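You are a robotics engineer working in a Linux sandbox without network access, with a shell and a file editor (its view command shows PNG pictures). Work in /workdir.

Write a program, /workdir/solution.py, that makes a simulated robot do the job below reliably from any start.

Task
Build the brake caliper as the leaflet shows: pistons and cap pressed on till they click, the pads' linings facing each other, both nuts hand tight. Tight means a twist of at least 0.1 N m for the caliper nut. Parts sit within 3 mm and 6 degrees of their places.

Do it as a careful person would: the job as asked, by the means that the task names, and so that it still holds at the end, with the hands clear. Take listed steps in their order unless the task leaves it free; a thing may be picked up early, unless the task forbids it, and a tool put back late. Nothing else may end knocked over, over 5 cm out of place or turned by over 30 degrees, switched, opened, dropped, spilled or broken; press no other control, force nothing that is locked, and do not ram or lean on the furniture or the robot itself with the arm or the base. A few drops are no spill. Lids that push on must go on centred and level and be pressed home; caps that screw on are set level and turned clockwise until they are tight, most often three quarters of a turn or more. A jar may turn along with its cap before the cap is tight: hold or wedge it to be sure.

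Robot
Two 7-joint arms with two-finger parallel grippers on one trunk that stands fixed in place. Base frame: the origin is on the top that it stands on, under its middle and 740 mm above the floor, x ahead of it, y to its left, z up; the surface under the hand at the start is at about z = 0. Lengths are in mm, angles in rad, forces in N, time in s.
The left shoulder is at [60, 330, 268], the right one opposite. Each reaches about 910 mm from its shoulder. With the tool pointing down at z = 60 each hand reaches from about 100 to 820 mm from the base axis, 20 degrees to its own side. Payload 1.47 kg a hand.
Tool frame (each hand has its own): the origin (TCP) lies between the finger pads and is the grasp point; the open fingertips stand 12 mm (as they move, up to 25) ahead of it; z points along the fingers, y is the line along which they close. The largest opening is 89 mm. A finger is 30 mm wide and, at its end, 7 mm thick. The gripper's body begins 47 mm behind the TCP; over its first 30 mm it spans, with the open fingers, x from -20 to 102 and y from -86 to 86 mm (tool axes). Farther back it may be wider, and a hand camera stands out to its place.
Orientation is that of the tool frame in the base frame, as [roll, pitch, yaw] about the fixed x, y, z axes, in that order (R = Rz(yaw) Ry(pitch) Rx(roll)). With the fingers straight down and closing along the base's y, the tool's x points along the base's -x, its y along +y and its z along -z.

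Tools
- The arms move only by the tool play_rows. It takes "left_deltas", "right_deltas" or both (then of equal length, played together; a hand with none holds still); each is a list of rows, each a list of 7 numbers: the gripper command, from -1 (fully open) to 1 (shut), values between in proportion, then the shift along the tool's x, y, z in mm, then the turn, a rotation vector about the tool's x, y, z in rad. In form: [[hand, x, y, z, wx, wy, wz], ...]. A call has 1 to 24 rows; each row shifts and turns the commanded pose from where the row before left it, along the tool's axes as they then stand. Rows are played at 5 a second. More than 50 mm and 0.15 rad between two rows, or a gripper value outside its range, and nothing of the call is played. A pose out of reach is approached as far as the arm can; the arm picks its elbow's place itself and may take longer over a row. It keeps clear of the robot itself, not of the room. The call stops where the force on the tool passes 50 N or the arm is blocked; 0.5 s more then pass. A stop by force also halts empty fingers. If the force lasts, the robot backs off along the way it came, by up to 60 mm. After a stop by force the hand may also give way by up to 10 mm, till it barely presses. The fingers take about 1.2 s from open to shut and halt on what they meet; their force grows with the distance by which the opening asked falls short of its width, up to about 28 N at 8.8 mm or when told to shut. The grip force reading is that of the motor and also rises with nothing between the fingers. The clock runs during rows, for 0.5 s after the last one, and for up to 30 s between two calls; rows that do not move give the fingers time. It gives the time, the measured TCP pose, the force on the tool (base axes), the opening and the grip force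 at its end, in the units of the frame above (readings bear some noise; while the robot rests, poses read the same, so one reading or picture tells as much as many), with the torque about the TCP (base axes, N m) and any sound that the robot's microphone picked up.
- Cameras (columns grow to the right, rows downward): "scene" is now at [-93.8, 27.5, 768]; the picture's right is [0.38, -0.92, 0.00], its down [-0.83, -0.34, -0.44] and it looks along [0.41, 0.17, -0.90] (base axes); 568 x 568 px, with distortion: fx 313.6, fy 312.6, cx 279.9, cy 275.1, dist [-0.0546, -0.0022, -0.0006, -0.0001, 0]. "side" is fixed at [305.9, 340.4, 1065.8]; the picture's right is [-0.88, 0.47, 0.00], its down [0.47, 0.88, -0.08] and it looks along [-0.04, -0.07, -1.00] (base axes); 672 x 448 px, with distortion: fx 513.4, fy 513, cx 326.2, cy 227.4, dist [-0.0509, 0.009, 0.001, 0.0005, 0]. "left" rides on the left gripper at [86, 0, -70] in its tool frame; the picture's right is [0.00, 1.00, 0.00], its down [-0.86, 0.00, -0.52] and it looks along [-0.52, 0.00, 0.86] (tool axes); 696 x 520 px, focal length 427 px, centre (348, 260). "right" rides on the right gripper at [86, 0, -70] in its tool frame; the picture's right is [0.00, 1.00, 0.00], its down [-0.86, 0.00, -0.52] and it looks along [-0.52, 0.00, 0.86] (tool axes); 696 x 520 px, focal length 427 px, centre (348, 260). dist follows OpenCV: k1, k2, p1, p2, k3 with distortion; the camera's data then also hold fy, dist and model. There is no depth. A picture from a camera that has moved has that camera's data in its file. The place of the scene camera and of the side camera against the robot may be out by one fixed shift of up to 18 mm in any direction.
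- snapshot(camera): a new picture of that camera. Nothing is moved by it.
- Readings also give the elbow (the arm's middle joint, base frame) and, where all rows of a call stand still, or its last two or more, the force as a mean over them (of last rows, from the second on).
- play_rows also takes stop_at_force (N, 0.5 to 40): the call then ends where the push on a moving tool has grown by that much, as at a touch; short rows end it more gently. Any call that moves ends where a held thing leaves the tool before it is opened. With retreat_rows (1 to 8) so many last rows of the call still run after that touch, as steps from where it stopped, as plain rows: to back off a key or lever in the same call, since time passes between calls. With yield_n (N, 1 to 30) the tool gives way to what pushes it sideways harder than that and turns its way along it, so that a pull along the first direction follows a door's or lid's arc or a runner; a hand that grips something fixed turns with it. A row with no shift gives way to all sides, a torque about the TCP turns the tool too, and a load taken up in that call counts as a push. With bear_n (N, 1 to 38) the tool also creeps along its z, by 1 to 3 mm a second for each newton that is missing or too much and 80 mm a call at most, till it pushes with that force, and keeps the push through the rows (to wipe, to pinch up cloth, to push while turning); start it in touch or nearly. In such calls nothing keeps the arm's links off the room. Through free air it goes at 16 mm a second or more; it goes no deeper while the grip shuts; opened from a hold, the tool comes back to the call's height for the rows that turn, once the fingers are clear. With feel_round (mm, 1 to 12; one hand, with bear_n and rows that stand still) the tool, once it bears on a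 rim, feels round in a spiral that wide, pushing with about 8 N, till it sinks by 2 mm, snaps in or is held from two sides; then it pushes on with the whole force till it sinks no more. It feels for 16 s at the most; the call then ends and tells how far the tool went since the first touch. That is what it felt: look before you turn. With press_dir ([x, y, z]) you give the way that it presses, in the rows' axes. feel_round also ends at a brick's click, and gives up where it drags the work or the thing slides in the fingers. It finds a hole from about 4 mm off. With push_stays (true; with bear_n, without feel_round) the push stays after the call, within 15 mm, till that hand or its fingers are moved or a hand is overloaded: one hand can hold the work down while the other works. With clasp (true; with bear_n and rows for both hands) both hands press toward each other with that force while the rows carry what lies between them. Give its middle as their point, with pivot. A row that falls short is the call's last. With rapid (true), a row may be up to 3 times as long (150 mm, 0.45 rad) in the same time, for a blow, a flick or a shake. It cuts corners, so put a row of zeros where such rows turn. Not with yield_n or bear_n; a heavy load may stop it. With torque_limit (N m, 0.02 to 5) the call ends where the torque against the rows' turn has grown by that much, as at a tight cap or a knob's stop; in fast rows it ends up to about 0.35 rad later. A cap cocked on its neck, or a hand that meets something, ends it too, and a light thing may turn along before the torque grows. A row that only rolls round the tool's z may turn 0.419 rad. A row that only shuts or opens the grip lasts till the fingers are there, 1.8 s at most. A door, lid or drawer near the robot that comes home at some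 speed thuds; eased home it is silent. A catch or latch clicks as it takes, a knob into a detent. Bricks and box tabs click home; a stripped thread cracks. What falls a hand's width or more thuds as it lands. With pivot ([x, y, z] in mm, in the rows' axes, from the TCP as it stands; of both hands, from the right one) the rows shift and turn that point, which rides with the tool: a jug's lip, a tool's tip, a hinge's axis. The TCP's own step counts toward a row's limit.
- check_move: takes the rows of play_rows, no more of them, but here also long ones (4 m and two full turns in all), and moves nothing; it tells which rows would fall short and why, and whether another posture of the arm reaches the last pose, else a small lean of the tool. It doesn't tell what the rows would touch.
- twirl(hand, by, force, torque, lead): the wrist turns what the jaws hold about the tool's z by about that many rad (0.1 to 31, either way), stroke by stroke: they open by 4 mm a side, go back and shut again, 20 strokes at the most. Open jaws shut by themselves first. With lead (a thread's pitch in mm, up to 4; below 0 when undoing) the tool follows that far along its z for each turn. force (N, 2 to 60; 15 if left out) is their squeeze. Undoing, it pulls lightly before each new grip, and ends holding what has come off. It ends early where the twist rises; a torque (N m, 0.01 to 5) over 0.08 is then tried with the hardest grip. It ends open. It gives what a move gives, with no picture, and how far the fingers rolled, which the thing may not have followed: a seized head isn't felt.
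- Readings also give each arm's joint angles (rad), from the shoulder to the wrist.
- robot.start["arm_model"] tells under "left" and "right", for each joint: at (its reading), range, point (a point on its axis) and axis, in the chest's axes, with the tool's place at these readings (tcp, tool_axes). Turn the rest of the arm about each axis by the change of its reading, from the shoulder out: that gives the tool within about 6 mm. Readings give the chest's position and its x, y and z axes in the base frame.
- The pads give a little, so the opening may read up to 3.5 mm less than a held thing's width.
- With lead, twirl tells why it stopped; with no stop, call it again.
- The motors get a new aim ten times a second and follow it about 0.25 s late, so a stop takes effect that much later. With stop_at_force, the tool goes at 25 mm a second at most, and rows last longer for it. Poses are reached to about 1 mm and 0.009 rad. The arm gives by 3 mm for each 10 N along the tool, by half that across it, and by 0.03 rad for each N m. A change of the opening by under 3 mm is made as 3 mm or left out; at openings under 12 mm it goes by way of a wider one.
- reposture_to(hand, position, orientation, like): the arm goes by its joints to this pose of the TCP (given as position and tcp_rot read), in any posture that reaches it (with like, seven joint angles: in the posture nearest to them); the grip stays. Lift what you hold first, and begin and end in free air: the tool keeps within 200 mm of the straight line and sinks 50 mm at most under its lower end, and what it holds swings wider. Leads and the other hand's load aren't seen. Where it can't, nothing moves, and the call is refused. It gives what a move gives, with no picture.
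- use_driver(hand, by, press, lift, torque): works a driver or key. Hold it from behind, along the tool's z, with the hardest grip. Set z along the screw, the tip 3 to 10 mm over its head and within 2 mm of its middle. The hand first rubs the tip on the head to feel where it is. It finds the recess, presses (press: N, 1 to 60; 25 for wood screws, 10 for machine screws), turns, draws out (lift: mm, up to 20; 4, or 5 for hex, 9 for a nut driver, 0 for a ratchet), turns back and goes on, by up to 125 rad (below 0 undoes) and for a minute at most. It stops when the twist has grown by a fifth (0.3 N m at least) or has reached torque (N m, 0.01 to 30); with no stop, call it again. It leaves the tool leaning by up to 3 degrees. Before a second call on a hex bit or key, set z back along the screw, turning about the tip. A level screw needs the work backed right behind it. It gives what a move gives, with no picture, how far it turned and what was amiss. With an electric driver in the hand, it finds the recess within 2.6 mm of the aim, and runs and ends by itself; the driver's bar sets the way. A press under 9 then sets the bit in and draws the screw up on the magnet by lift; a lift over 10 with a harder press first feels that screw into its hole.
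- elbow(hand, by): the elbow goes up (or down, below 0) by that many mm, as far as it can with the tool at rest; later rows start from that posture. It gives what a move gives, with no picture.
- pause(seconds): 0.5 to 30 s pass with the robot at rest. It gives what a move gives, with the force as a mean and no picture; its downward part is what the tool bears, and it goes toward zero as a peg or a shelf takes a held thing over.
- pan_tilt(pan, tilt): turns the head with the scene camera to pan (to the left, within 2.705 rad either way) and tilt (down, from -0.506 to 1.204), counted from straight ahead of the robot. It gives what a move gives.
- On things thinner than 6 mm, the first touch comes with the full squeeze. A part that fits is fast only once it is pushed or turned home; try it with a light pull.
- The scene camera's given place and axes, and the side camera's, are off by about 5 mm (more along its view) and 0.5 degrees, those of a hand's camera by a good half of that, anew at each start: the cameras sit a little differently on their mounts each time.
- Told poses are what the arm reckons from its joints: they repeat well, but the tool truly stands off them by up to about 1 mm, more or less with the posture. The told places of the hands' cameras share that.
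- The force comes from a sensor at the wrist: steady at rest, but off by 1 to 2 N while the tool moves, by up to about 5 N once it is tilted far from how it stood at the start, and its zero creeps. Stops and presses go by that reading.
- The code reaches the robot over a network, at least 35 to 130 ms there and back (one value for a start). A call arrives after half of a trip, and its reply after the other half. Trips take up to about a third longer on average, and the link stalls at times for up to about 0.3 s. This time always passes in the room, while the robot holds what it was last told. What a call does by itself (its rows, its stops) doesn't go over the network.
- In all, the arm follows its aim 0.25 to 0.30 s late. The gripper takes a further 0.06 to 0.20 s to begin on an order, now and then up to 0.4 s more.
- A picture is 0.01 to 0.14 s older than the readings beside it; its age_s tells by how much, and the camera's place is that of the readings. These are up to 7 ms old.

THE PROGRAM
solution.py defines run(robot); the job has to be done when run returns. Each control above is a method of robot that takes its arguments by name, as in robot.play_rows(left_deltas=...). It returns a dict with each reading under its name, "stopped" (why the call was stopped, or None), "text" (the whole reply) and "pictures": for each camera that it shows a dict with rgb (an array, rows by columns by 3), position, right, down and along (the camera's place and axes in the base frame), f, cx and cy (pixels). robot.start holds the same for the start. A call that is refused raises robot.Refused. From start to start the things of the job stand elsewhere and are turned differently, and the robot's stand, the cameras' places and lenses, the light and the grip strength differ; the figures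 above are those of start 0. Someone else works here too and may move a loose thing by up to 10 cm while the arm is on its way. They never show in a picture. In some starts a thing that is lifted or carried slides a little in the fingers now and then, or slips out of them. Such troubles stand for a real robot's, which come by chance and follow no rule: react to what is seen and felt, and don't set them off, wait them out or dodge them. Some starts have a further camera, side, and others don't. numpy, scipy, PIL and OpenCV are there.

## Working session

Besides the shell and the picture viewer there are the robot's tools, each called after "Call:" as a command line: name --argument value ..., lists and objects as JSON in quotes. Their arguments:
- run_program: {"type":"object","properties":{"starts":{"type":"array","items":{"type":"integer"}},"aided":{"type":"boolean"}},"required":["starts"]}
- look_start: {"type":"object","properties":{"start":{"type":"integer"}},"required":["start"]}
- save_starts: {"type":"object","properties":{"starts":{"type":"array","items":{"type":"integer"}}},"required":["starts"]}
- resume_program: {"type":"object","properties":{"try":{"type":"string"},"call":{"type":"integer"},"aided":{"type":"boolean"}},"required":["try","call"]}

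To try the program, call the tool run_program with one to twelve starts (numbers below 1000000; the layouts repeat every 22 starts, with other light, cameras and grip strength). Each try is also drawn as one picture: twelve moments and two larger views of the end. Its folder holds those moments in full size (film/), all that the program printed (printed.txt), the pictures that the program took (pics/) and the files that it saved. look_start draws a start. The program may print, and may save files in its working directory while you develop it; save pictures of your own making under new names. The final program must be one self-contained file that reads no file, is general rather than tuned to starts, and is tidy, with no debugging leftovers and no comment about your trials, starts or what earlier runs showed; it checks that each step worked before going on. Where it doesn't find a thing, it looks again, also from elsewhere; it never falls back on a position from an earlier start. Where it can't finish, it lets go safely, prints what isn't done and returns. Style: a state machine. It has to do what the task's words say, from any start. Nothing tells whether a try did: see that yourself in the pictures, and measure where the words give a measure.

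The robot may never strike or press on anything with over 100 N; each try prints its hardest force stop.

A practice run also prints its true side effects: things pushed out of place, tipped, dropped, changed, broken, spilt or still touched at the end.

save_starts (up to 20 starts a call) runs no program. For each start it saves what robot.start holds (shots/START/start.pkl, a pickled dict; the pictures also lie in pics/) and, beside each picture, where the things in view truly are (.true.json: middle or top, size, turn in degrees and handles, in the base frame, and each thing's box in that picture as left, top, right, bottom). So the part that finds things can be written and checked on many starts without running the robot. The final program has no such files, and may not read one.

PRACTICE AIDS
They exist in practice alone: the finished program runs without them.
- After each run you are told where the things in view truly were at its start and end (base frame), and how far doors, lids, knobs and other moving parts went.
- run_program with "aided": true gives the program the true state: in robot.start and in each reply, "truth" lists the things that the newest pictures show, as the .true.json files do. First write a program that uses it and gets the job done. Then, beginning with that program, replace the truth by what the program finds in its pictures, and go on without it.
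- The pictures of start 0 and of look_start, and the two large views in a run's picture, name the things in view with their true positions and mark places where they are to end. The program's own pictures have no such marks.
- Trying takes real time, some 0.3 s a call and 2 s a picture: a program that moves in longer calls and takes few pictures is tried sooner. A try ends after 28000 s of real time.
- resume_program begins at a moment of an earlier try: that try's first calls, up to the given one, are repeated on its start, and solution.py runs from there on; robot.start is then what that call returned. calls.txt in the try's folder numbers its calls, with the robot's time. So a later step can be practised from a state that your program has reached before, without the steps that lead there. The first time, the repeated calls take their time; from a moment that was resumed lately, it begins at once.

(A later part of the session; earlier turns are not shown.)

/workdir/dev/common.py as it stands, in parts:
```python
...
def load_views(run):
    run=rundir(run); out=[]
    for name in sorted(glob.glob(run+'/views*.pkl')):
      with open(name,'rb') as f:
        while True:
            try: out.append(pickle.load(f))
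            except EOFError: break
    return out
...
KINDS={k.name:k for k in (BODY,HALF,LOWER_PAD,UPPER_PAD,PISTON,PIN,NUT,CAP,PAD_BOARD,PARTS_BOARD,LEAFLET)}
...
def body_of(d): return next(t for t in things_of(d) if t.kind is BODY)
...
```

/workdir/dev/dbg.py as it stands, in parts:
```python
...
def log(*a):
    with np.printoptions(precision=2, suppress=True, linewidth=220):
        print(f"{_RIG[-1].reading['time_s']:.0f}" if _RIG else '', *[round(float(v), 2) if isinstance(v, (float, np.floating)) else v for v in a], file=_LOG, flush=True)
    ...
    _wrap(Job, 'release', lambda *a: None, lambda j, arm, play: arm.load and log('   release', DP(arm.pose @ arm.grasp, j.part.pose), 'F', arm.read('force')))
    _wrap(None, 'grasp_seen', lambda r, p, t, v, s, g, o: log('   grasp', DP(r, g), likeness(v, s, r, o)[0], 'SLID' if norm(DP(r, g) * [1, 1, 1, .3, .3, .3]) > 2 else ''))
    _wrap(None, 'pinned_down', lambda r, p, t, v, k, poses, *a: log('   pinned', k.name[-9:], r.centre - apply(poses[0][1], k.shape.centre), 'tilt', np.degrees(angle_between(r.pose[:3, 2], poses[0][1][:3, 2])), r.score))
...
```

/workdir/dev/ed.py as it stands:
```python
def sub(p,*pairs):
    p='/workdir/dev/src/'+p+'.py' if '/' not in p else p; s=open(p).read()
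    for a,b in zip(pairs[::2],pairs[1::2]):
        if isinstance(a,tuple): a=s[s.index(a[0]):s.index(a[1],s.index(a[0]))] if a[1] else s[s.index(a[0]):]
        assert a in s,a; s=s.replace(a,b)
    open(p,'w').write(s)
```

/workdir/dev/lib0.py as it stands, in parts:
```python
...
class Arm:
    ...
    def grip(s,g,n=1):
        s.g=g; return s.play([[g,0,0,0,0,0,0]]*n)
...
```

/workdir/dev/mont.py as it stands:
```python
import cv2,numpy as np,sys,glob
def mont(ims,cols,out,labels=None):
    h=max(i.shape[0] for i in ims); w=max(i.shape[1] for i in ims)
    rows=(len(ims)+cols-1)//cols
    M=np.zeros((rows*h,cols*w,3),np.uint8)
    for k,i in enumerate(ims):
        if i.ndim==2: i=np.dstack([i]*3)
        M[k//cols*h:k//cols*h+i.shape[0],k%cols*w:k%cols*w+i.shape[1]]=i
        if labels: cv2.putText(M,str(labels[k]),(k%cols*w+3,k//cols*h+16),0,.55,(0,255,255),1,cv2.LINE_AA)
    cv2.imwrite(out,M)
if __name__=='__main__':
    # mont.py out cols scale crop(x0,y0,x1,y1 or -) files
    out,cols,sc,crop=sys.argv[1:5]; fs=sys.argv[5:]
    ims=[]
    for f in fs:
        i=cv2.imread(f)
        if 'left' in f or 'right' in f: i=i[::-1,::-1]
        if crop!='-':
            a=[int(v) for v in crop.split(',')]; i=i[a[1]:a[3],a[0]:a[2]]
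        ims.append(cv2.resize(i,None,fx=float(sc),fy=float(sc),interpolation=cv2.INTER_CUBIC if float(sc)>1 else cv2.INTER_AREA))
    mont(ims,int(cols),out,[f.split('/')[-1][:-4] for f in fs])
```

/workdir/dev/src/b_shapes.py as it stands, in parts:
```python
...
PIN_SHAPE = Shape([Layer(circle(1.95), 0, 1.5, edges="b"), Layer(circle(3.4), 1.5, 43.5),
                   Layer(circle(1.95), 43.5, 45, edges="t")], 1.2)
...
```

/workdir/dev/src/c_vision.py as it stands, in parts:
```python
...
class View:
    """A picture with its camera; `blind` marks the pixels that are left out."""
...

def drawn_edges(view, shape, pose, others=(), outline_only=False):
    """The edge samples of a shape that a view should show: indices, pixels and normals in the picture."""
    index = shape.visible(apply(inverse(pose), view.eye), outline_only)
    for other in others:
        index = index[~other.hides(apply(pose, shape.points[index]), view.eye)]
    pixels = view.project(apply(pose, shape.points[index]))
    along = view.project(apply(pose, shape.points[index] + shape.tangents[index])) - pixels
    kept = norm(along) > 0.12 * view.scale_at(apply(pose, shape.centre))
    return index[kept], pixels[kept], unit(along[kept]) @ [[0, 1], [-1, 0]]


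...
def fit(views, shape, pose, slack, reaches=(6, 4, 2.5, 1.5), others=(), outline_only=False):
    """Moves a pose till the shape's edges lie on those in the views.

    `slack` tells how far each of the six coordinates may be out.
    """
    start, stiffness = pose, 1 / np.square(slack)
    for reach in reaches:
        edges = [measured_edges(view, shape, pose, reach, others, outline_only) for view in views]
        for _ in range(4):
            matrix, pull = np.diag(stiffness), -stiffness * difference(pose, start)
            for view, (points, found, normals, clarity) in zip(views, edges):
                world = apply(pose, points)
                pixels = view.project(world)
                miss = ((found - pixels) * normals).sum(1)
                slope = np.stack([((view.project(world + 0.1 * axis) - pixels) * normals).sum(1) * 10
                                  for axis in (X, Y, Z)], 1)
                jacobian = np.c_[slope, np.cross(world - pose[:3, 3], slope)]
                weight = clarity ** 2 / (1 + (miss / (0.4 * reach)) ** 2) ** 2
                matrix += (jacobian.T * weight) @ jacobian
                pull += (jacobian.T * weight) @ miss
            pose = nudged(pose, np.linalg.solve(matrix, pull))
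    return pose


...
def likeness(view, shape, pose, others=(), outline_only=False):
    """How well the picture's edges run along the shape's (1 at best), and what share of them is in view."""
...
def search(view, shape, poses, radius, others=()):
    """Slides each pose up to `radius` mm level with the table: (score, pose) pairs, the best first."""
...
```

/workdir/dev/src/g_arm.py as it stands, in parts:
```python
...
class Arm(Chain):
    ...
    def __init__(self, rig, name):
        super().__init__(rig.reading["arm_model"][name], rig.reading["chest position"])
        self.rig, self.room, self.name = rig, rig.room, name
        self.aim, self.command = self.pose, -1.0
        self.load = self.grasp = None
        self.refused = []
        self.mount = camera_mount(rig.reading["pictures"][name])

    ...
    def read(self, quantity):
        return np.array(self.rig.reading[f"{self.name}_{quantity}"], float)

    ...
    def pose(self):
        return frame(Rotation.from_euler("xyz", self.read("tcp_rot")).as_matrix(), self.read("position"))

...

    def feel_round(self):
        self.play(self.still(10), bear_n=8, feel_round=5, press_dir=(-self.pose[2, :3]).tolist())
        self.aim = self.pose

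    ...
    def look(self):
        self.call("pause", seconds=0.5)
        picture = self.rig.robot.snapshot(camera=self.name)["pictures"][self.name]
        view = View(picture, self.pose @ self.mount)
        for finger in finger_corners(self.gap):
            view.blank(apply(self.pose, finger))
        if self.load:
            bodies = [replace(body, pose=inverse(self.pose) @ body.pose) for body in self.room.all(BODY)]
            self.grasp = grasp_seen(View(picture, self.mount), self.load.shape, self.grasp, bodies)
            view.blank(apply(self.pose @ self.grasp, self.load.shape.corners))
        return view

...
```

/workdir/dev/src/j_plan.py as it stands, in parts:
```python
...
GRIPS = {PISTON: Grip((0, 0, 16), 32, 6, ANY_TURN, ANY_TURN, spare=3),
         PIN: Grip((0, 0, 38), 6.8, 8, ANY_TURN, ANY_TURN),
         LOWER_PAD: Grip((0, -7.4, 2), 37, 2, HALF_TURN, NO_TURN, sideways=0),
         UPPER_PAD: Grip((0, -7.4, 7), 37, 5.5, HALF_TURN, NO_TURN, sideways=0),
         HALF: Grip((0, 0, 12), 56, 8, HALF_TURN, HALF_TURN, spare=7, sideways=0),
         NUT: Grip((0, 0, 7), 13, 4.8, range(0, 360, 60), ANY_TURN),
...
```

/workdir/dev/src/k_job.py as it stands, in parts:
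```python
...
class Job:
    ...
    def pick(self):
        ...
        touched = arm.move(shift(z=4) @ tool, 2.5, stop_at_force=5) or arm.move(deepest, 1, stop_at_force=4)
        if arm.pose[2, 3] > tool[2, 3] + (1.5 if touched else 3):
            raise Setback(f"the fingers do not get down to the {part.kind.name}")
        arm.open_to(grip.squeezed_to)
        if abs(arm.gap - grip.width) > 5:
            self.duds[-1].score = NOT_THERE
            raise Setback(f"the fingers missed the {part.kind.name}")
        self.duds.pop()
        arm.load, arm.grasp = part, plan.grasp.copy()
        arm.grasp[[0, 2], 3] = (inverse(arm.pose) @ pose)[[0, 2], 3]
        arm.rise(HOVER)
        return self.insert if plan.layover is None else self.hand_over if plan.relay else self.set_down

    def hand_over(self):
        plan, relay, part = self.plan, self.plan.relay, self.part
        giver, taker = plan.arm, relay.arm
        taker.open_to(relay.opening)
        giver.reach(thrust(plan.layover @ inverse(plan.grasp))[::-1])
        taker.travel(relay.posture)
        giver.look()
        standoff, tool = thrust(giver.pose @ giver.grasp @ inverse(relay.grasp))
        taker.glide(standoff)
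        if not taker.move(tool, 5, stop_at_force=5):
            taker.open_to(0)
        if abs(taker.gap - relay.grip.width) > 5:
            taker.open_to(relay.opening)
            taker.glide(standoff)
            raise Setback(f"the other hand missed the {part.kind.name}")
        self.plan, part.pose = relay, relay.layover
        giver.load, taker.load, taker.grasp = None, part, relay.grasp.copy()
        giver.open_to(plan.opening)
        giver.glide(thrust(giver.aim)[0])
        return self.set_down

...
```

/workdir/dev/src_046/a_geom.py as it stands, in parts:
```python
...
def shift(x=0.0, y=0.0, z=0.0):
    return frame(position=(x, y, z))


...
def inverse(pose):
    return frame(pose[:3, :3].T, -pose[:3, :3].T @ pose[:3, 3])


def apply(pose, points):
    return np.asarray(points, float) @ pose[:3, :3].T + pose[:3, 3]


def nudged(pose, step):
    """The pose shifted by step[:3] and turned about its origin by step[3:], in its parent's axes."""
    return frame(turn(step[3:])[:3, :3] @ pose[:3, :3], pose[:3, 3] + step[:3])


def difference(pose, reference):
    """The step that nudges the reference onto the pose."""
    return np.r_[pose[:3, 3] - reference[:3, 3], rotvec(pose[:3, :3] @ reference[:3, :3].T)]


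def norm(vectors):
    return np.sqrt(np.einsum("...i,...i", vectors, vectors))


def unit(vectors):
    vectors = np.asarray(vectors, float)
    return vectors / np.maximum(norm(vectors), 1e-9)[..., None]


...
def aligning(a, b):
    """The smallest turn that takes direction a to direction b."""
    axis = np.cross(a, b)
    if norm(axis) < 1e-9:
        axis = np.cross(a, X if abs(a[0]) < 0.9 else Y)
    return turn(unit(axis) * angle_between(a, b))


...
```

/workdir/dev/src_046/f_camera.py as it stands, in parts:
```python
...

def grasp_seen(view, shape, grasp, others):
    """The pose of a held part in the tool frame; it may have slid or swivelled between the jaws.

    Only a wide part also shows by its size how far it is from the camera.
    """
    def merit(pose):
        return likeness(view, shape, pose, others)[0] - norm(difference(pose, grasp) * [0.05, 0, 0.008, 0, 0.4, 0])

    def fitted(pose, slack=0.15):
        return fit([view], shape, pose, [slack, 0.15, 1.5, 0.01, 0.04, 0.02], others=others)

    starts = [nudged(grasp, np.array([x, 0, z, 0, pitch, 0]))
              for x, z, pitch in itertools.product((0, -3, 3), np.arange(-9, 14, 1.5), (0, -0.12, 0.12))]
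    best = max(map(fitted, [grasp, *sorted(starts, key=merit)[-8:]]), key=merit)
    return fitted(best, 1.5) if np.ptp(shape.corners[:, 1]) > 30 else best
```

```bash
cd /workdir/dev; python3 - <<'E'
from ed import sub
sub('c_vision','''others=(), outline_only=False):
    """Moves a pose till''','''others=(), outline_only=False, hinge=(0, 0, 0)):
    """Moves a pose till''','''may be out.
    """
    start, stiffness = pose, 1 / np.square(slack)
''','''may be out; the turns are about the shape's point `hinge`.
    """
    to_hinge = shift(*hinge)
    start, stiffness = pose @ to_hinge, 1 / np.square(slack)
''','difference(pose, start)','difference(pose @ to_hinge, start)','np.cross(world - pose[:3, 3], slope)','np.cross(world - apply(pose, hinge), slope)',
'pose = nudged(pose, np.linalg.solve(matrix, pull))','pose = nudged(pose @ to_hinge, np.linalg.solve(matrix, pull)) @ inverse(to_hinge)')
sub('f_camera','def grasp_seen(view, shape, grasp, others):','def grasp_seen(view, shape, grasp, others, hinge):',
'it may have slid or swivelled between the jaws.','it may have slid, or swivelled about its point `hinge`.',
'''        return likeness(view, shape, pose, others)[0] - norm(difference(pose, grasp) * [0.05, 0, 0.008, 0, 0.4, 0])
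''','''        change = difference(pose @ to_hinge, grasp @ to_hinge)
        return likeness(view, shape, pose, others)[0] - norm(change * [0.05, 0, 0.008, 0, 0.4, 0])
''','0.01, 0.04, 0.02], others=others)','0.01, 0.04, 0.02], others=others, hinge=hinge)',
'''    starts = [nudged(grasp, np.array([x, 0, z, 0, pitch, 0]))
''','''    to_hinge = shift(*hinge)
    starts = [nudged(grasp @ to_hinge, np.array([x, 0, z, 0, pitch, 0])) @ inverse(to_hinge)
''')
sub('g_arm','''            self.grasp = grasp_seen(View(picture, self.mount), self.load.shape, self.grasp, bodies)
''','''            self.grasp = grasp_seen(View(picture, self.mount), self.load.shape, self.grasp, bodies, self.hinge)
''','self.load = self.grasp = None','self.load = self.grasp = self.hinge = None','''    def feel_round(self):
''','''    def take_up(self, part, plan):
        self.load, self.grasp, self.hinge = part, plan.grasp.copy(), plan.grip.point

    def feel_round(self):
''')
sub('k_job','        arm.load, arm.grasp = part, plan.grasp.copy()\n','        arm.take_up(part, plan)\n','''        self.plan, part.pose = relay, relay.layover
        giver.load, taker.load, taker.grasp = None, part, relay.grasp.copy()
''','''        self.plan, part.pose, giver.load = relay, relay.layover, None
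        taker.take_up(part, relay)
''')
E
sed -i "s/lambda r, p, t, v, s, g, o: log('   grasp'/lambda r, p, t, v, s, g, o, h: log('   grasp'/" dbg.py
cat > t.py <<'E'
from common import *
import re
def vec(l): return np.array(list(map(float,re.search(r'\[(.*?)\]',l)[1].split())))
res={k:[] for k in ('pin','piston','nut','cap')}
for f in sorted(glob.glob('/workdir/runs/0[34]*/log.txt')):
    if int(f[14:17]) not in (37,41,42,43): continue
    L=open(f).read().split('\n'); V=None
    for i,l in enumerate(L):
        m=re.search(r'== insert (pin|piston|nut|cap)',l)
        if m:
            nm=m[1]; K=KINDS[nm]
            j=max(k for k in range(i) if '== pick '+nm in L[k]); seg=L[j+1:i]; lean=float(re.search(r'lean (\S+)',L[j])[1])
            V=V or load_views(os.path.dirname(f))
            gs=[x for x in seg if ' grasp [' in x]
            if len(gs)!=2: continue
            ns=[int(x) for x in re.findall(r'v(\d+) ',' '.join(seg))[-2:]]; T=V[ns[1]]['tool']
            r=vec([x for x in seg if 'release' in x][-1])
            if nm!='pin' and norm(r[:2])<.8 and i%3: continue
            hx=unit(T[:3,0]*[1,1,0])
            g=nudged(V[ns[0]]['grasp'],-vec(gs[0])/[1,1,1,57.3,57.3,57.3])
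            for n in ns:
                d=V[n]; v=View(dict(d,rgb=cv2.imdecode(d['png'],1)),inverse(d['tool'])@d['pose']); b=body_of(d)
                g=grasp_seen(v,K.shape,g,[replace(b,pose=inverse(d['tool'])@b.pose)],GRIPS[K].point)
            ch=T[:3,:3]@(g-V[ns[1]]['grasp'])[:3,3]
            res[nm].append([lean,hx@r[:3],hx@(r[:3]+ch)])
for nm,rows in res.items():
    rows=np.array(sorted(rows)); print(nm,len(rows),'rms old/new',np.sqrt((rows[:,1:]**2).mean(0)))
    with np.printoptions(precision=1): print(rows[(abs(rows[:,1:])>1.3).any(1)].T)
E
timeout 570 python3 t.py
```

```text
pin 61 rms old/new [1.49 1.44]
[[ 9.7  9.8 10.  10.  17.6 19.4 20.  29.9 30.  30.  30.3 30.8 44.9 45.1]
 [ 1.3  1.6 -1.  -0.2  4.6  4.5  2.8  3.4 -6.2  2.9  1.5  2.6 -0.1 -1. ]
 [ 1.4  1.1  4.1 -3.6  2.9  2.1  1.8  1.9 -3.9  2.   0.9  1.7  5.4 -3.4]]
piston 16 rms old/new [0.26 0.27]
[]
nut 23 rms old/new [0.73 0.72]
[[ 0.1 20.1]
 [-1.4  1.3]
 [-1.4  1.3]]
cap 17 rms old/new [1.38 1.85]
[[ 0.1  0.1  9.9 10.  19.9 29.9]
 [ 2.6  2.4 -1.6 -1.8  3.   1.1]
 [ 0.8  2.1 -1.6 -1.8  2.9 -5.8]]
```

```bash
cd /workdir/dev; for f in c_vision f_camera g_arm k_job; do cp src_046/$f.py src/; done; sed -i "s/lambda r, p, t, v, s, g, o, h: log('   grasp'/lambda r, p, t, v, s, g, o: log('   grasp'/" dbg.py
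cat > t.py <<'E'
from common import *
import re
def vec(l): return np.array(list(map(float,re.search(r'\[(.*?)\]',l)[1].split())))
def gs2(view,shape,grasp,others,sx,sz):
    def merit(pose): return likeness(view, shape, pose, others)[0] - norm(difference(pose, grasp) * [0.05, 0, 0.008, 0, 0.4, 0])
    starts=[nudged(grasp,np.array([0,0,z,0,0,0])) for z in np.arange(-9,14,1.5)]
    return max((fit([view],shape,p,[sx,.15,sz,.01,.002,.02],others=others) for p in [grasp,*sorted(starts,key=merit)[-3:]]),key=merit)
rows=[]
for f in sorted(glob.glob('/workdir/runs/0[34]*/log.txt')):
    if int(f[14:17]) not in (37,41,42,43): continue
    L=open(f).read().split('\n'); V=None
    for i,l in enumerate(L):
        if '== insert pin' in l:
            j=max(k for k in range(i) if '== pick pin' in L[k]); seg=L[j+1:i]; lean=float(re.search(r'lean (\S+)',L[j])[1])
            V=V or load_views(os.path.dirname(f))
            gs=[x for x in seg if ' grasp [' in x]
            if len(gs)!=2 or lean>40: continue
            ns=[int(x) for x in re.findall(r'v(\d+) ',' '.join(seg))[-2:]]; T=V[ns[1]]['tool']
            r=vec([x for x in seg if 'release' in x][-1]); hx=unit(T[:3,0]*[1,1,0])
            b=sum(vec(x) for x in seg if ' body [' in x)
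            g0=nudged(V[ns[0]]['grasp'],-vec(gs[0])/[1,1,1,57.3,57.3,57.3]); gold=V[ns[1]]['grasp']
            R=(aligning((T@gold)[:3,2],Z)@T)[:3,:3]
            row=[lean*np.sign(-T[2,0]),hx@b[:3],hx@r[:3]]
            for var in (None,(.15,1.5),(1,1),(1,.3)):
                g=g0
                for n in ns if var else []:
                    d=V[n]; v=View(dict(d,rgb=cv2.imdecode(d['png'],1)),inverse(d['tool'])@d['pose']); bb=body_of(d)
                    g=gs2(v,PIN_SHAPE,g,[replace(bb,pose=inverse(d['tool'])@bb.pose)],*var)
                row.append(hx@(r[:3]+R@(apply(g,(0,0,38))-gold[:3,3])))
            rows.append(row)
rows=np.array(sorted(rows)); print('lean bodycorr old none z-only both x-only')
with np.printoptions(precision=1): print(rows[abs(rows[:,2])>1.15])
E
timeout 570 python3 t.py
```

```text
lean bodycorr old none z-only both x-only
[[-9.7 -0.1  1.3  1.4  1.4  1.3  1.4]
 [ 9.8 -0.4  1.6  1.   1.   0.9  1. ]
 [17.6  0.   4.6  0.1  0.3 -0.8 -0.6]
 [19.4 -0.3  4.5  0.6  0.3 -0.2 -0.2]
 [20.  -0.8  1.2  0.2  0.2  0.3  0.1]
 [20.  -0.1  2.8  1.7  1.3  0.   0.5]
 [20.2 -0.7 -1.2 -0.1  0.1  1.3 -0.3]
 [29.9 -1.   3.4  2.3  1.5  0.5  1.7]
 [30.  -0.5 -6.2 -1.2 -0.3  1.2 -0.1]
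 [30.  -0.9  2.9  2.9  2.4  1.9  1.8]
 [30.3 -0.6  1.5  0.6  0.2 -0.1  0.7]
 [30.8  0.1  2.6  2.6  1.8  0.6  1.9]]
```

```bash
cd /workdir/dev; ls; wc -l src/*; cat src/f_camera.py
```

```text
armover.py
ba.py
build.sh
build_exp.py
build_resume.py
build_stress.sh
carve.py
common.py
dbg.py
ed.py
exp_detour.py
exp_drop.py
exp_margin.py
exp_refuse.py
exp_stress.py
exp_stress2.py
exp_stress3.py
exp_stress4.py
exp_survey.py
geo_body.py
geo_fing.py
geo_pad.py
geo_parts.py
joint.py
lg.sh
lib0.py
m14.pkl
mock.py
mock_world.py
mont.py
setup_mock.py
sl.sh
solution_029.py
solution_031.py
solution_037.py
solution_041.py
solution_046.py
src
src_037
src_041
src_046
t.py
t_drop.py
t_drop2.py
t_routes.py
t_survey.py
t_swings.py
tnear.py
tr.sh
   214 src/a_geom.py
   187 src/b_shapes.py
   186 src/c_vision.py
   152 src/e_kin.py
    57 src/f_camera.py
   373 src/g_arm.py
   224 src/h_find.py
   318 src/j_plan.py
   444 src/k_job.py
  2155 total


# --------------------------------------------------------------------------- the hand cameras

NOMINAL_MOUNT = shift(86, 0, -70) @ turn(-0.5433 * Y) @ turn(PI / 2 * Z)
FINGERTIP_POSE = frame(np.array([Z, X, Y]).T)


def fingertip_shape():
    """The tips of the open fingers, with only those edges that the camera sees against the background."""
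    layers = []
    for side in SIDES:
        layers += [Layer(rectangle(-26, 10.97, -14.6, 14.6, 2.94), *sorted((44.4 * side, 46.4 * side)), edges="tb"),
                   Layer(rectangle(-27, 12.27, -16, 16, 4.2), *sorted((46.4 * side, 51.2 * side)))]
    shape = Shape(layers, 1.0)
    mirrored_eye = 2 * shape.points - apply(inverse(FINGERTIP_POSE), NOMINAL_MOUNT[:3, 3])
    near_tip = shape.points[:, 0] > np.where(np.abs(shape.points[:, 2]) > 48, 0, -22)
    shape.keep(near_tip & ~shape.hides(shape.points, mirrored_eye))
    return shape


def camera_mount(picture):
    """Where a hand camera truly sits in the tool frame, told by where it sees the open fingers."""
    view, tips = View(picture, NOMINAL_MOUNT), fingertip_shape()
    axes = NOMINAL_MOUNT[:3, :3]
    slides = {depth: slide(view, tips, shift(*axes[:, 2] * depth) @ FINGERTIP_POSE, 45, outline_only=True)
              for depth in range(-16, 17)}
    depth = max(slides, key=lambda key: slides[key][0])
    pose = shift(*axes @ [*slides[depth][1] / view.scale_at(5 * Z + axes[:, 2] * depth), depth]) @ FINGERTIP_POSE
    pose = fit([view], tips, pose, [4, 4, 4, 0.01, 0.01, 0.01], outline_only=True)
    return FINGERTIP_POSE @ inverse(pose) @ NOMINAL_MOUNT


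def finger_corners(gap):
    """Corners, in the tool frame, of convex pieces that cover the fingers."""
    half, tip = gap / 2, finger_length(gap)
    blade = [(15.2, -0.5, 0.8), (16.6, 1.5, -0.5), (16.6, 7.5, -0.5), (15.2, -0.5, 42), (16.6, 8, 42), (9, 20, 22)]
    links = [(9, 20, 22), (12, -1, 40), (14, 42, 48), (20, -half, 85), (20, 50, 85)]
    return [np.array([(x * edge, side * (half + out), tip - back) for x, out, back in piece for edge in SIDES])
            for piece in (blade, links) for side in SIDES]


def grasp_seen(view, shape, grasp, others):
    """The pose of a held part in the tool frame; it may have slid or swivelled between the jaws.

    Only a wide part also shows by its size how far it is from the camera.
    """
    def merit(pose):
        return likeness(view, shape, pose, others)[0] - norm(difference(pose, grasp) * [0.05, 0, 0.008, 0, 0.4, 0])

    def fitted(pose, slack=0.15):
        return fit([view], shape, pose, [slack, 0.15, 1.5, 0.01, 0.04, 0.02], others=others)

    starts = [nudged(grasp, np.array([x, 0, z, 0, pitch, 0]))
              for x, z, pitch in itertools.product((0, -3, 3), np.arange(-9, 14, 1.5), (0, -0.12, 0.12))]
    best = max(map(fitted, [grasp, *sorted(starts, key=merit)[-8:]]), key=merit)
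    return fitted(best, 1.5) if np.ptp(shape.corners[:, 1]) > 30 else best
```

```bash
cd /workdir/dev; cat src/k_job.py
```

```text
# --------------------------------------------------------------------------- the job

@dataclass(eq=False)
class Step:
    """A part's seat in the body's frame; it engages `entry` mm above it, and is let go `let_go` mm above it."""

    kind: Kind
    seat: np.ndarray
    entry: float
    let_go: float
    most_lean: float
    part: Thing = None
    lift: float = 0.0
    layovers: int = 0
    fast: bool = False
    done: bool = False


def leaflet_steps():
    return [*(Step(PISTON, shift(*bore, 38), 18, 11, 30) for bore in BORES),
            *(Step(PIN, shift(*hole, 38), 18, 0, 50) for hole in PIN_HOLES),
            Step(LOWER_PAD, shift(0, 2, 60), 23, 0, 20),
            Step(UPPER_PAD, shift(0, 2, 69), 9, 0, 20),
            Step(HALF, shift(z=TOWER_TOP), STUD_TOP - TOWER_TOP, 0, 20),
            *(Step(NUT, shift(*stud, TOWER_TOP + 22), 14, 8, 30) for stud in STUDS),
            Step(CAP, shift(z=TOWER_TOP + 28.5), 7.5, 3, 30)]


MOST_SETBACKS, MOST_LAYOVERS = 9, 12
NOT_THERE, NOT_TAKEN = 0.15, 0.05
THREAD_PITCH, HAND_TIGHT, MOST_ROLL, STROKES = 1.25, 0.2, 55, (2.4, 1.2, 0.5, 0)
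PRESS_FORCES = (12, 22, 30, 38, 38, 38)


class Job:
    """The state machine: each state is a method that returns the next one."""

    def __init__(self, robot):
        self.rig = Rig(robot)
        self.room = self.rig.room
        self.mishaps = (Setback, robot.Refused)
        self.steps = leaflet_steps()
        self.scenery, self.duds = [], []
        self.last_seen = {kind: [] for kind in GRIPS}
        self.body = self.part = self.plan = None
        self.setbacks = 0

    def run(self):
        state = self.scan_room
        while state:
            try:
                state = state()
            except self.mishaps as mishap:
                state = self.retry(mishap, self.recover)

    def retry(self, reason, state=None):
        print("Setback:", reason)
        self.setbacks += 1
        return (state or self.choose) if self.setbacks <= MOST_SETBACKS + 2 else self.finish

    @property
    def step(self):
        return next((step for step in self.steps if not step.done), None)

    @property
    def fitted(self):
        return [step.part for step in self.steps if step.part]

    def wanted(self, kind):
        return sum(step.kind is kind and not step.part for step in self.steps)

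    def loose(self, *kinds):
        return [thing for thing in self.room.all(*kinds) if thing not in self.fitted]

    @property
    def known(self):
        """The things in the room without the loose parts that are in doubt."""
        return [thing for thing in self.room.things if thing.score > SURE or thing not in self.loose(*GRIPS)]

    def drop_doubles(self, part):
        """Forgets the sightings that only show the part over again."""
        for thing in self.loose(*GRIPS):
            if thing is not part and (thing.kind is part.kind or thing not in self.known) and part.holds_place_of(thing):
                self.room.things.remove(thing)

    def all_but(self, part):
        return [thing for thing in self.room.things if thing is not part]

    # ---- looking

    def views_of(self, target, distance, variant=0):
        arm, postures = viewpoint_pair(self.rig.arms, target, distance, self.setbacks + variant)
        return [arm.look_from(posture) for posture in postures]

    def overviews(self):
        """Views of the whole table; after a setback they are taken from other places."""
        views = []
        for y in (-305, -80, 400, 160):
            arm = self.rig.arms[y < 0]
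            for share in (1, 0.5, 0):
                ahead, aside, swivel = share * np.sin(np.array([1.1, 2.0, -2.0]) * self.setbacks) * (70, 50, 0.25)
                eye = shift(215 + abs(ahead), y + aside, 335) @ turn(Z * swivel) @ turn(Y * (0.36 + abs(ahead) / 335))
                posture, _ = arm.posture_for([eye @ DOWN @ shift(*-NOMINAL_MOUNT[:3, 3])])
                if posture is not None:
                    views.append(arm.look_from(posture))
                    break
        return views

    def merit(self, thing):
        """A thing's score, less for each time that nothing could be taken from its place."""
        duds = [dud for dud in self.duds if dud.kind is thing.kind and norm(dud.centre - thing.centre) < 8]
        return thing.score - sum(dud.score for dud in duds)

    def urgency(self, part):
        """A part that lies on the body is taken first, then upright ones."""
        return self.merit(part) + (part.score > SURE) * (0.2 * part.pose[2, 2] + 0.2 + 0.4 * (part.centre[2] > DECK - 10))

    def take_stock(self, views, kind, count, remembered=()):
        """Adds the likeliest things of a kind to the room, remembered ones if none is seen for sure."""
        chosen = [replace(thing, score=min(thing.score, SURE)) for thing in remembered]

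        def consider(found):
            chosen[:] = distinct(sorted([*chosen, *found], key=self.merit, reverse=True))[:count]

        if kind is PIN:
            consider(pin for board in self.room.all(PAD_BOARD) for pin in pins_in_sockets(views, board))
        for ways in (kind.upright, kind.fallen):
            if ways and count and (kind is NUT or sum(self.merit(thing) > SURE for thing in chosen) < count):
                for view in views:
                    consider(recognised(view, kind, ways, self.room, self.known, places=count + 1 + 2 * self.setbacks))
        self.room.things += chosen
        return chosen

    def rummage(self, part):
        """Looks round the place where a part was last seen: for any way that it can lie, and on top of other things too."""
        kind, known, views = part.kind, self.known, self.views_of(part.centre * [1, 1, 0], 300)
        broad = [thing for thing in known if thing.kind in (BODY, HALF) or thing in self.loose(*FLAT_PARTS)]
        tops = [(thing, thing.centre[2] + 4) for thing in broad] + [(self.body, TOWER_TOP + 2)]
        perches = [(around(thing), top) for thing, top in tops if norm((thing.centre - part.centre)[:2]) < 170]
        all_ways = kind.upright + kind.fallen + kind.tumbled
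        tilts = [list(ways) for _, ways in itertools.groupby(all_ways, lambda way: round(way[2, 2], 2))]
        found = [pinned_down(views, kind, [(view, thing.pose)], known)
                 for view, ways, (area, level) in itertools.product(views, tilts, [(around(part, 150), 1), *perches])
                 for thing in recognised(view, kind, ways, self.room, known, area, 3, level)[:2] if thing.score > 0.3]
        found = [thing for thing in found if not any(other.holds_place_of(thing) for other in known)]
        self.room.things += sorted(found, key=self.merit)[-1:]

    def move_body(self, pose):
        self.body.pose = pose
        for step in self.steps:
            if step.part:
                step.part.pose = pose @ step.seat

    def refit_body(self, views, turns=(0,)):
        share = max(likeness(view, BODY_SHAPE, self.body.pose, self.fitted)[1] for view in views)
        if share < 0.25:
            return
        found = []
        for angle in turns:
            poses = [self.body.pose @ turn(Z * (angle + more)) for more in (0, 0.02, -0.02)]
            pose = search(views[0], BODY_SHAPE, poses, 6, self.fitted)[0][1]
            pose = fit(views, BODY_SHAPE, pose, [5, 5, 0.5, 0.003, 0.003, 0.05], others=self.fitted)
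            found.append(rated(views, BODY, pose, self.fitted))
        best = max(found, key=lambda thing: thing.score)
        if best.score < DOUBTFUL * np.sqrt(share):
            self.body.score = 0.0
            raise Setback("the body is not where it was")
        self.body.score = SURE
        self.move_body(best.pose)

    # ---- handling

    def release(self, arm, gap):
        arm.load = None
        arm.open_to(gap)
        arm.rise(HOVER)

    def put(self, place):
        arm, part = self.plan.arm, self.part
        arm.reach(descent(place @ inverse(self.plan.grasp)))
        arm.look()
        arm.glide(shift(z=22) @ place @ inverse(arm.grasp))
        arm.lower_load(place[2, 3], 1, arm.feel_round if part.kind is PIN else None)
        part.pose = place
        self.release(arm, self.plan.opening - 2)

    def poise(self, height, gap, strokes=(0,)):
        """Brings an upright hand over the seat; gives the arm and the pose with its fingertips so high above it."""
        def spot():
            return apply(self.body.pose @ self.step.seat, height * Z)

        planned = spot()
        arm, way = upright_way(self.rig.arms, planned, gap + 1, strokes)
        arm.open_to(gap)
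        arm.reach(way)
        self.refit_body([arm.look()])
        return arm, shift(*spot() - planned) @ way[1]

    # ---- states

    def scan_room(self):
        for arm in sorted(self.rig.arms, key=lambda arm: -arm.effort(arm.posture, arm.parked) * self.setbacks):
            arm.park()
        self.rig.call("pan_tilt", pan=0.15, tilt=1.1)
        picture = self.rig.robot.snapshot(camera="scene")["pictures"]["scene"]
        view = View(picture, frame(np.transpose([picture[key] for key in ("right", "down", "along")]), picture["position"]))
        rough = leaflet_in([view], shift(510, 150) @ LEAFLET.upright[0], (150, 400, 0.42), 12)
        self.scenery = [Thing(LEAFLET, leaflet_in([view], rough, (21, 27, 0.09), 3)), *cloth_in(view)]
        return self.survey

    def survey(self):
        views = self.overviews()
        before, self.room.things = copy(self.room), list(self.scenery)
        for leaflet in self.room.all(LEAFLET):
            leaflet.pose = leaflet_in(views, leaflet.pose, (30, 27, 0.03), 3)
        is_closed = any(part.kind is HALF for part in self.fitted)
        bodies = self.take_stock(views, CLOSED_BODY if is_closed else BODY, 1, before.all(BODY))
        if not bodies or bodies[0].score < DOUBTFUL:
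            self.room.things = before.things
            raise Setback("the body is not to be seen")
        self.body = self.body or bodies[0]
        twins = [bodies[0].pose @ turn(Z * angle) for angle in (0, PI)]
        self.move_body(max(twins, key=lambda pose: pose[:3, 0] @ self.body.pose[:3, 0]))
        self.room.things[-1:] = [self.body, *self.fitted]
        for board in self.take_stock(views, PAD_BOARD, 1, before.all(PAD_BOARD)):
            if board.score > SURE:
                self.room.back, self.room.right = board.centre[0] + 405, min(board.centre[1] - 905, -480)
        self.take_stock(views, PARTS_BOARD, 1, before.all(PARTS_BOARD))
        for kind in (*FLAT_PARTS, PISTON, PIN, CAP, NUT):
            for part in self.take_stock(views, kind, self.wanted(kind)):
                if part.score > SURE:
                    self.drop_doubles(part)
        return self.inspect_body

    def inspect_body(self):
        step, views = self.step, self.views_of(self.body.centre, 220)
        self.refit_body(views, (0,) if self.fitted else (0, PI))
        if self.setbacks and step.part is None:
            seat = self.body.pose @ step.seat
            if seen_in_seat(views, step.kind, seat, self.room.things).score > SURE:
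                step.part = self.part = Thing(step.kind, seat)
                self.room.things.append(step.part)
                return self.check
            places = self.last_seen[step.kind] = [part for part in self.last_seen[step.kind] if part not in self.fitted]
            if places and sum(self.merit(thing) > SURE + 0.07 for thing in self.loose(step.kind)) < self.wanted(step.kind):
                places.insert(0, places.pop())
                self.rummage(places[0])
        return self.choose

    def choose(self):
        step = self.step
        if step is None:
            return self.finish
        if step.part is None:
            return self.inspect
        return self.check if step.fast else {PISTON: self.press, CAP: self.press, NUT: self.screw}.get(step.kind, self.check)

    def inspect(self):
        kind = self.step.kind
        if not self.loose(kind):
            raise Setback(f"no {kind.name} is to be seen")
        self.part = part = max(self.loose(kind), key=self.urgency)
        self.duds.append(replace(part, score=NOT_THERE))
        self.drop_doubles(part)
        views, others = self.views_of(part.centre, 160 + part.shape.radius / 2), self.all_but(part)
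        may_have_tumbled = self.setbacks > 1 or any(thing not in self.fitted for thing in self.last_seen[kind])
        found = seen_closely(views, part, self.room, others, may_have_tumbled)
        weakest = min(rated([view], kind, found.pose, others).score for view in views)
        if min(found.score, weakest + 0.1) < SURE - 0.015 * self.setbacks:
            raise Setback(f"the {kind.name} is not where it was")
        part.pose, part.score = found.pose, found.score
        self.duds[-1] = replace(part, score=NOT_TAKEN)
        self.last_seen[kind].append(part)
        self.drop_doubles(part)
        if part.pose[2, 2] > 0.997 and kind not in (PIN, HALF):
            level = nudged(part.pose, np.r_[0, 0, 0, rotvec(aligning(part.pose[:3, 2], Z))])
            part.pose = fit(views, part.shape, level, [2, 2, 2, 1e-4, 1e-4, 0.1], FINE, others)
            afloat = part.pose[2, 3] - self.room.floor(kind, part.centre)
            if abs(afloat) < 6:
                part.pose = shift(z=np.clip(afloat, -1.2, 1.2) - afloat) @ part.pose
        return self.pick

    def pick(self):
        part, others = self.part, self.all_but(self.part)
        self.plan = plan = plan_for(self.rig, part, self.step, self.body)
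        if plan is None:
            doubtful = [thing for thing in others if thing not in self.known and norm(thing.centre - part.centre) < 120]
            if not doubtful:
                raise Setback(f"no way to take the {part.kind.name}")
            self.room.things.remove(min(doubtful, key=self.merit))
            return self.pick
        arm, grip = plan.arm, plan.grip
        arm.open_to(plan.opening)
        arm.reach(descent(part.pose @ inverse(plan.grasp)))
        view = arm.look()
        pose = search(view, part.shape, [part.pose], 3, others)[0][1]
        pose = fit([view], part.shape, pose, [2, 2, 0.05, 1e-4, 1e-4, 0.02], FINE, others)
        if rated([view], part.kind, pose, others).score < DOUBTFUL:
            raise Setback(f"the {part.kind.name} is not where it was")
        part.pose = pose
        tool = pose @ inverse(plan.grasp)
        arm.glide(shift(z=25) @ tool)
        deepest = shift(z=-1.5 * (abs(pose[2, 2]) < 0.6)) @ tool
        touched = arm.move(shift(z=4) @ tool, 2.5, stop_at_force=5) or arm.move(deepest, 1, stop_at_force=4)
        if arm.pose[2, 3] > tool[2, 3] + (1.5 if touched else 3):
            raise Setback(f"the fingers do not get down to the {part.kind.name}")
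        arm.open_to(grip.squeezed_to)
        if abs(arm.gap - grip.width) > 5:
            self.duds[-1].score = NOT_THERE
            raise Setback(f"the fingers missed the {part.kind.name}")
        self.duds.pop()
        arm.load, arm.grasp = part, plan.grasp.copy()
        arm.grasp[[0, 2], 3] = (inverse(arm.pose) @ pose)[[0, 2], 3]
        arm.rise(HOVER)
        return self.insert if plan.layover is None else self.hand_over if plan.relay else self.set_down

    def hand_over(self):
        plan, relay, part = self.plan, self.plan.relay, self.part
        giver, taker = plan.arm, relay.arm
        taker.open_to(relay.opening)
        giver.reach(thrust(plan.layover @ inverse(plan.grasp))[::-1])
        taker.travel(relay.posture)
        giver.look()
        standoff, tool = thrust(giver.pose @ giver.grasp @ inverse(relay.grasp))
        taker.glide(standoff)
        if not taker.move(tool, 5, stop_at_force=5):
            taker.open_to(0)
        if abs(taker.gap - relay.grip.width) > 5:
            taker.open_to(relay.opening)
            taker.glide(standoff)
            raise Setback(f"the other hand missed the {part.kind.name}")
        self.plan, part.pose = relay, relay.layover
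        giver.load, taker.load, taker.grasp = None, part, relay.grasp.copy()
        giver.open_to(plan.opening)
        giver.glide(thrust(giver.aim)[0])
        return self.set_down

    def set_down(self):
        self.put(self.plan.layover)
        self.step.layovers += 1
        return self.inspect if self.step.layovers <= MOST_LAYOVERS else self.finish

    def insert(self):
        arm, step, part = self.plan.arm, self.step, self.part
        _, seat, way = approach(arm, self.plan.grasp, part, step, self.body)
        if seat is None:
            raise Setback(f"the {part.kind.name} cannot be brought to its seat")
        arm.reach(way)
        # A piston would sink on till the fingertips strike the body, so it is not pushed; it drops the last bit.
        beyond, seek = (0, arm.tap_round) if part.kind is PISTON else (2.5, arm.feel_round)
        for _ in range(3):
            for lift in (12, 4):
                self.refit_body([arm.look()])
                arm.glide(shift(z=step.entry + lift) @ self.body.pose @ seat @ inverse(arm.grasp))
            left = arm.lower_load((self.body.pose @ seat)[2, 3] + step.let_go, beyond, seek)
            if left < SEATED and (arm.pose @ arm.grasp)[2, 2] > 0.99:
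                step.part, step.lift, part.pose = part, step.let_go, self.body.pose @ step.seat
                self.release(arm, self.plan.grip.width + 8)
                return self.choose
            arm.rise(step.entry + 20 - step.let_go - left)
        raise Setback(f"the {part.kind.name} does not go into its seat")

    def press(self):
        step = self.step
        arm, home = self.poise(step.kind.shape.corners[:, 2].max(), 0)
        arm.glide(shift(z=step.entry + 4) @ home)
        free_force = arm.read("force")
        if not arm.move(shift(z=-4) @ home, 1.5, stop_at_force=4) or arm.pose[2, 3] > home[2, 3] + 7:
            arm.rise(HOVER)
            return self.check
        for force in PRESS_FORCES:
            step.fast = "heard" in self.rig.reading or "heard" in arm.play(arm.still(6), bear_n=force)
            if step.fast:
                break
            give = (arm.read("force") - free_force) * [GIVE, GIVE, 0] @ arm.pose[:3, :3]
            arm.play([[arm.command, *give, 0, 0, 0]], bear_n=force)
        arm.aim = arm.pose
        arm.rise(HOVER)
        return self.check

    def screw(self):
        step, grip = self.step, GRIPS[NUT]
        arm, home = self.poise(grip.point[2] - grip.inset, grip.width + 12, STROKES)
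        arm.glide(shift(z=25) @ home)
        rolled, stop = 0, None
        while rolled < MOST_ROLL and not stop:
            height = home[2, 3] + max(min(step.lift, step.let_go) - rolled * THREAD_PITCH / (2 * PI), 0)
            if arm.pose[2, 3] > height + 2.5:
                arm.move(shift(z=height - arm.aim[2, 3]) @ arm.aim, 3, stop_at_force=4)
            if arm.pose[2, 3] > height + 3.5:
                break
            reply = arm.call("twirl", hand=arm.name, by=12, force=20, torque=HAND_TIGHT, lead=THREAD_PITCH)
            rolled, stop, arm.aim = rolled + max(reply.get("fingers rolled", 0), 3), reply["stopped"], arm.pose
        step.fast = "rose to the torque" in (stop or "")
        self.release(arm, grip.width + 12)
        return self.check

    def check(self):
        step, part = self.step, self.step.part
        for variant in range(3):
            views = self.views_of(part.centre, 170, variant)
            self.refit_body(views)
            found = seen_in_seat(views, step.kind, part.pose, self.all_but(part))
            if found.score > DOUBTFUL:
                break
        else:
            step.part, step.fast = None, False
            raise Setback(f"the {part.kind.name} is not in its seat")
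        *aside, step.lift = found.centre - part.centre
        tilt = angle_between(found.pose[:3, 2], Z)
        if norm(np.array(aside)) > 3.5 or tilt > 0.14 or step.lift > step.let_go + 3:
            step.part, step.fast, part.pose, part.score = None, False, found.pose, 1.0
            return self.retry(f"the {part.kind.name} sits wrongly")
        if part.kind in (PISTON, NUT, CAP) and (step.lift > 2.5 or not step.fast):
            step.fast = False
            return self.retry(f"the {part.kind.name} is not fast")
        step.done, self.setbacks = True, 0
        for arm in self.rig.arms:
            arm.refused.clear()
        return self.choose

    def recover(self):
        for arm in self.rig.arms:
            arm.withdraw()
            if arm.load:
                spots = free_spots(self.room, arm.load)[self.plan.returns - 1:] if self.plan.returns else []
                self.plan.returns += 1
                self.put(next(places_for(self.plan, arm.load, arm.load.pose, spots), arm.load.pose))
        return self.scan_room if self.setbacks <= MOST_SETBACKS else self.finish

    def finish(self):
        for action, arm in itertools.product((Arm.unload, Arm.withdraw, Arm.park), self.rig.arms):
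            try:
                action(arm)
            except self.mishaps as mishap:
                print("Setback:", mishap)
        undone = [step.kind.name for step in self.steps if not step.done]
        print("Not done: " + ", ".join(undone) if undone else "The caliper is built.")


def run(robot):
    Job(robot).run()
```

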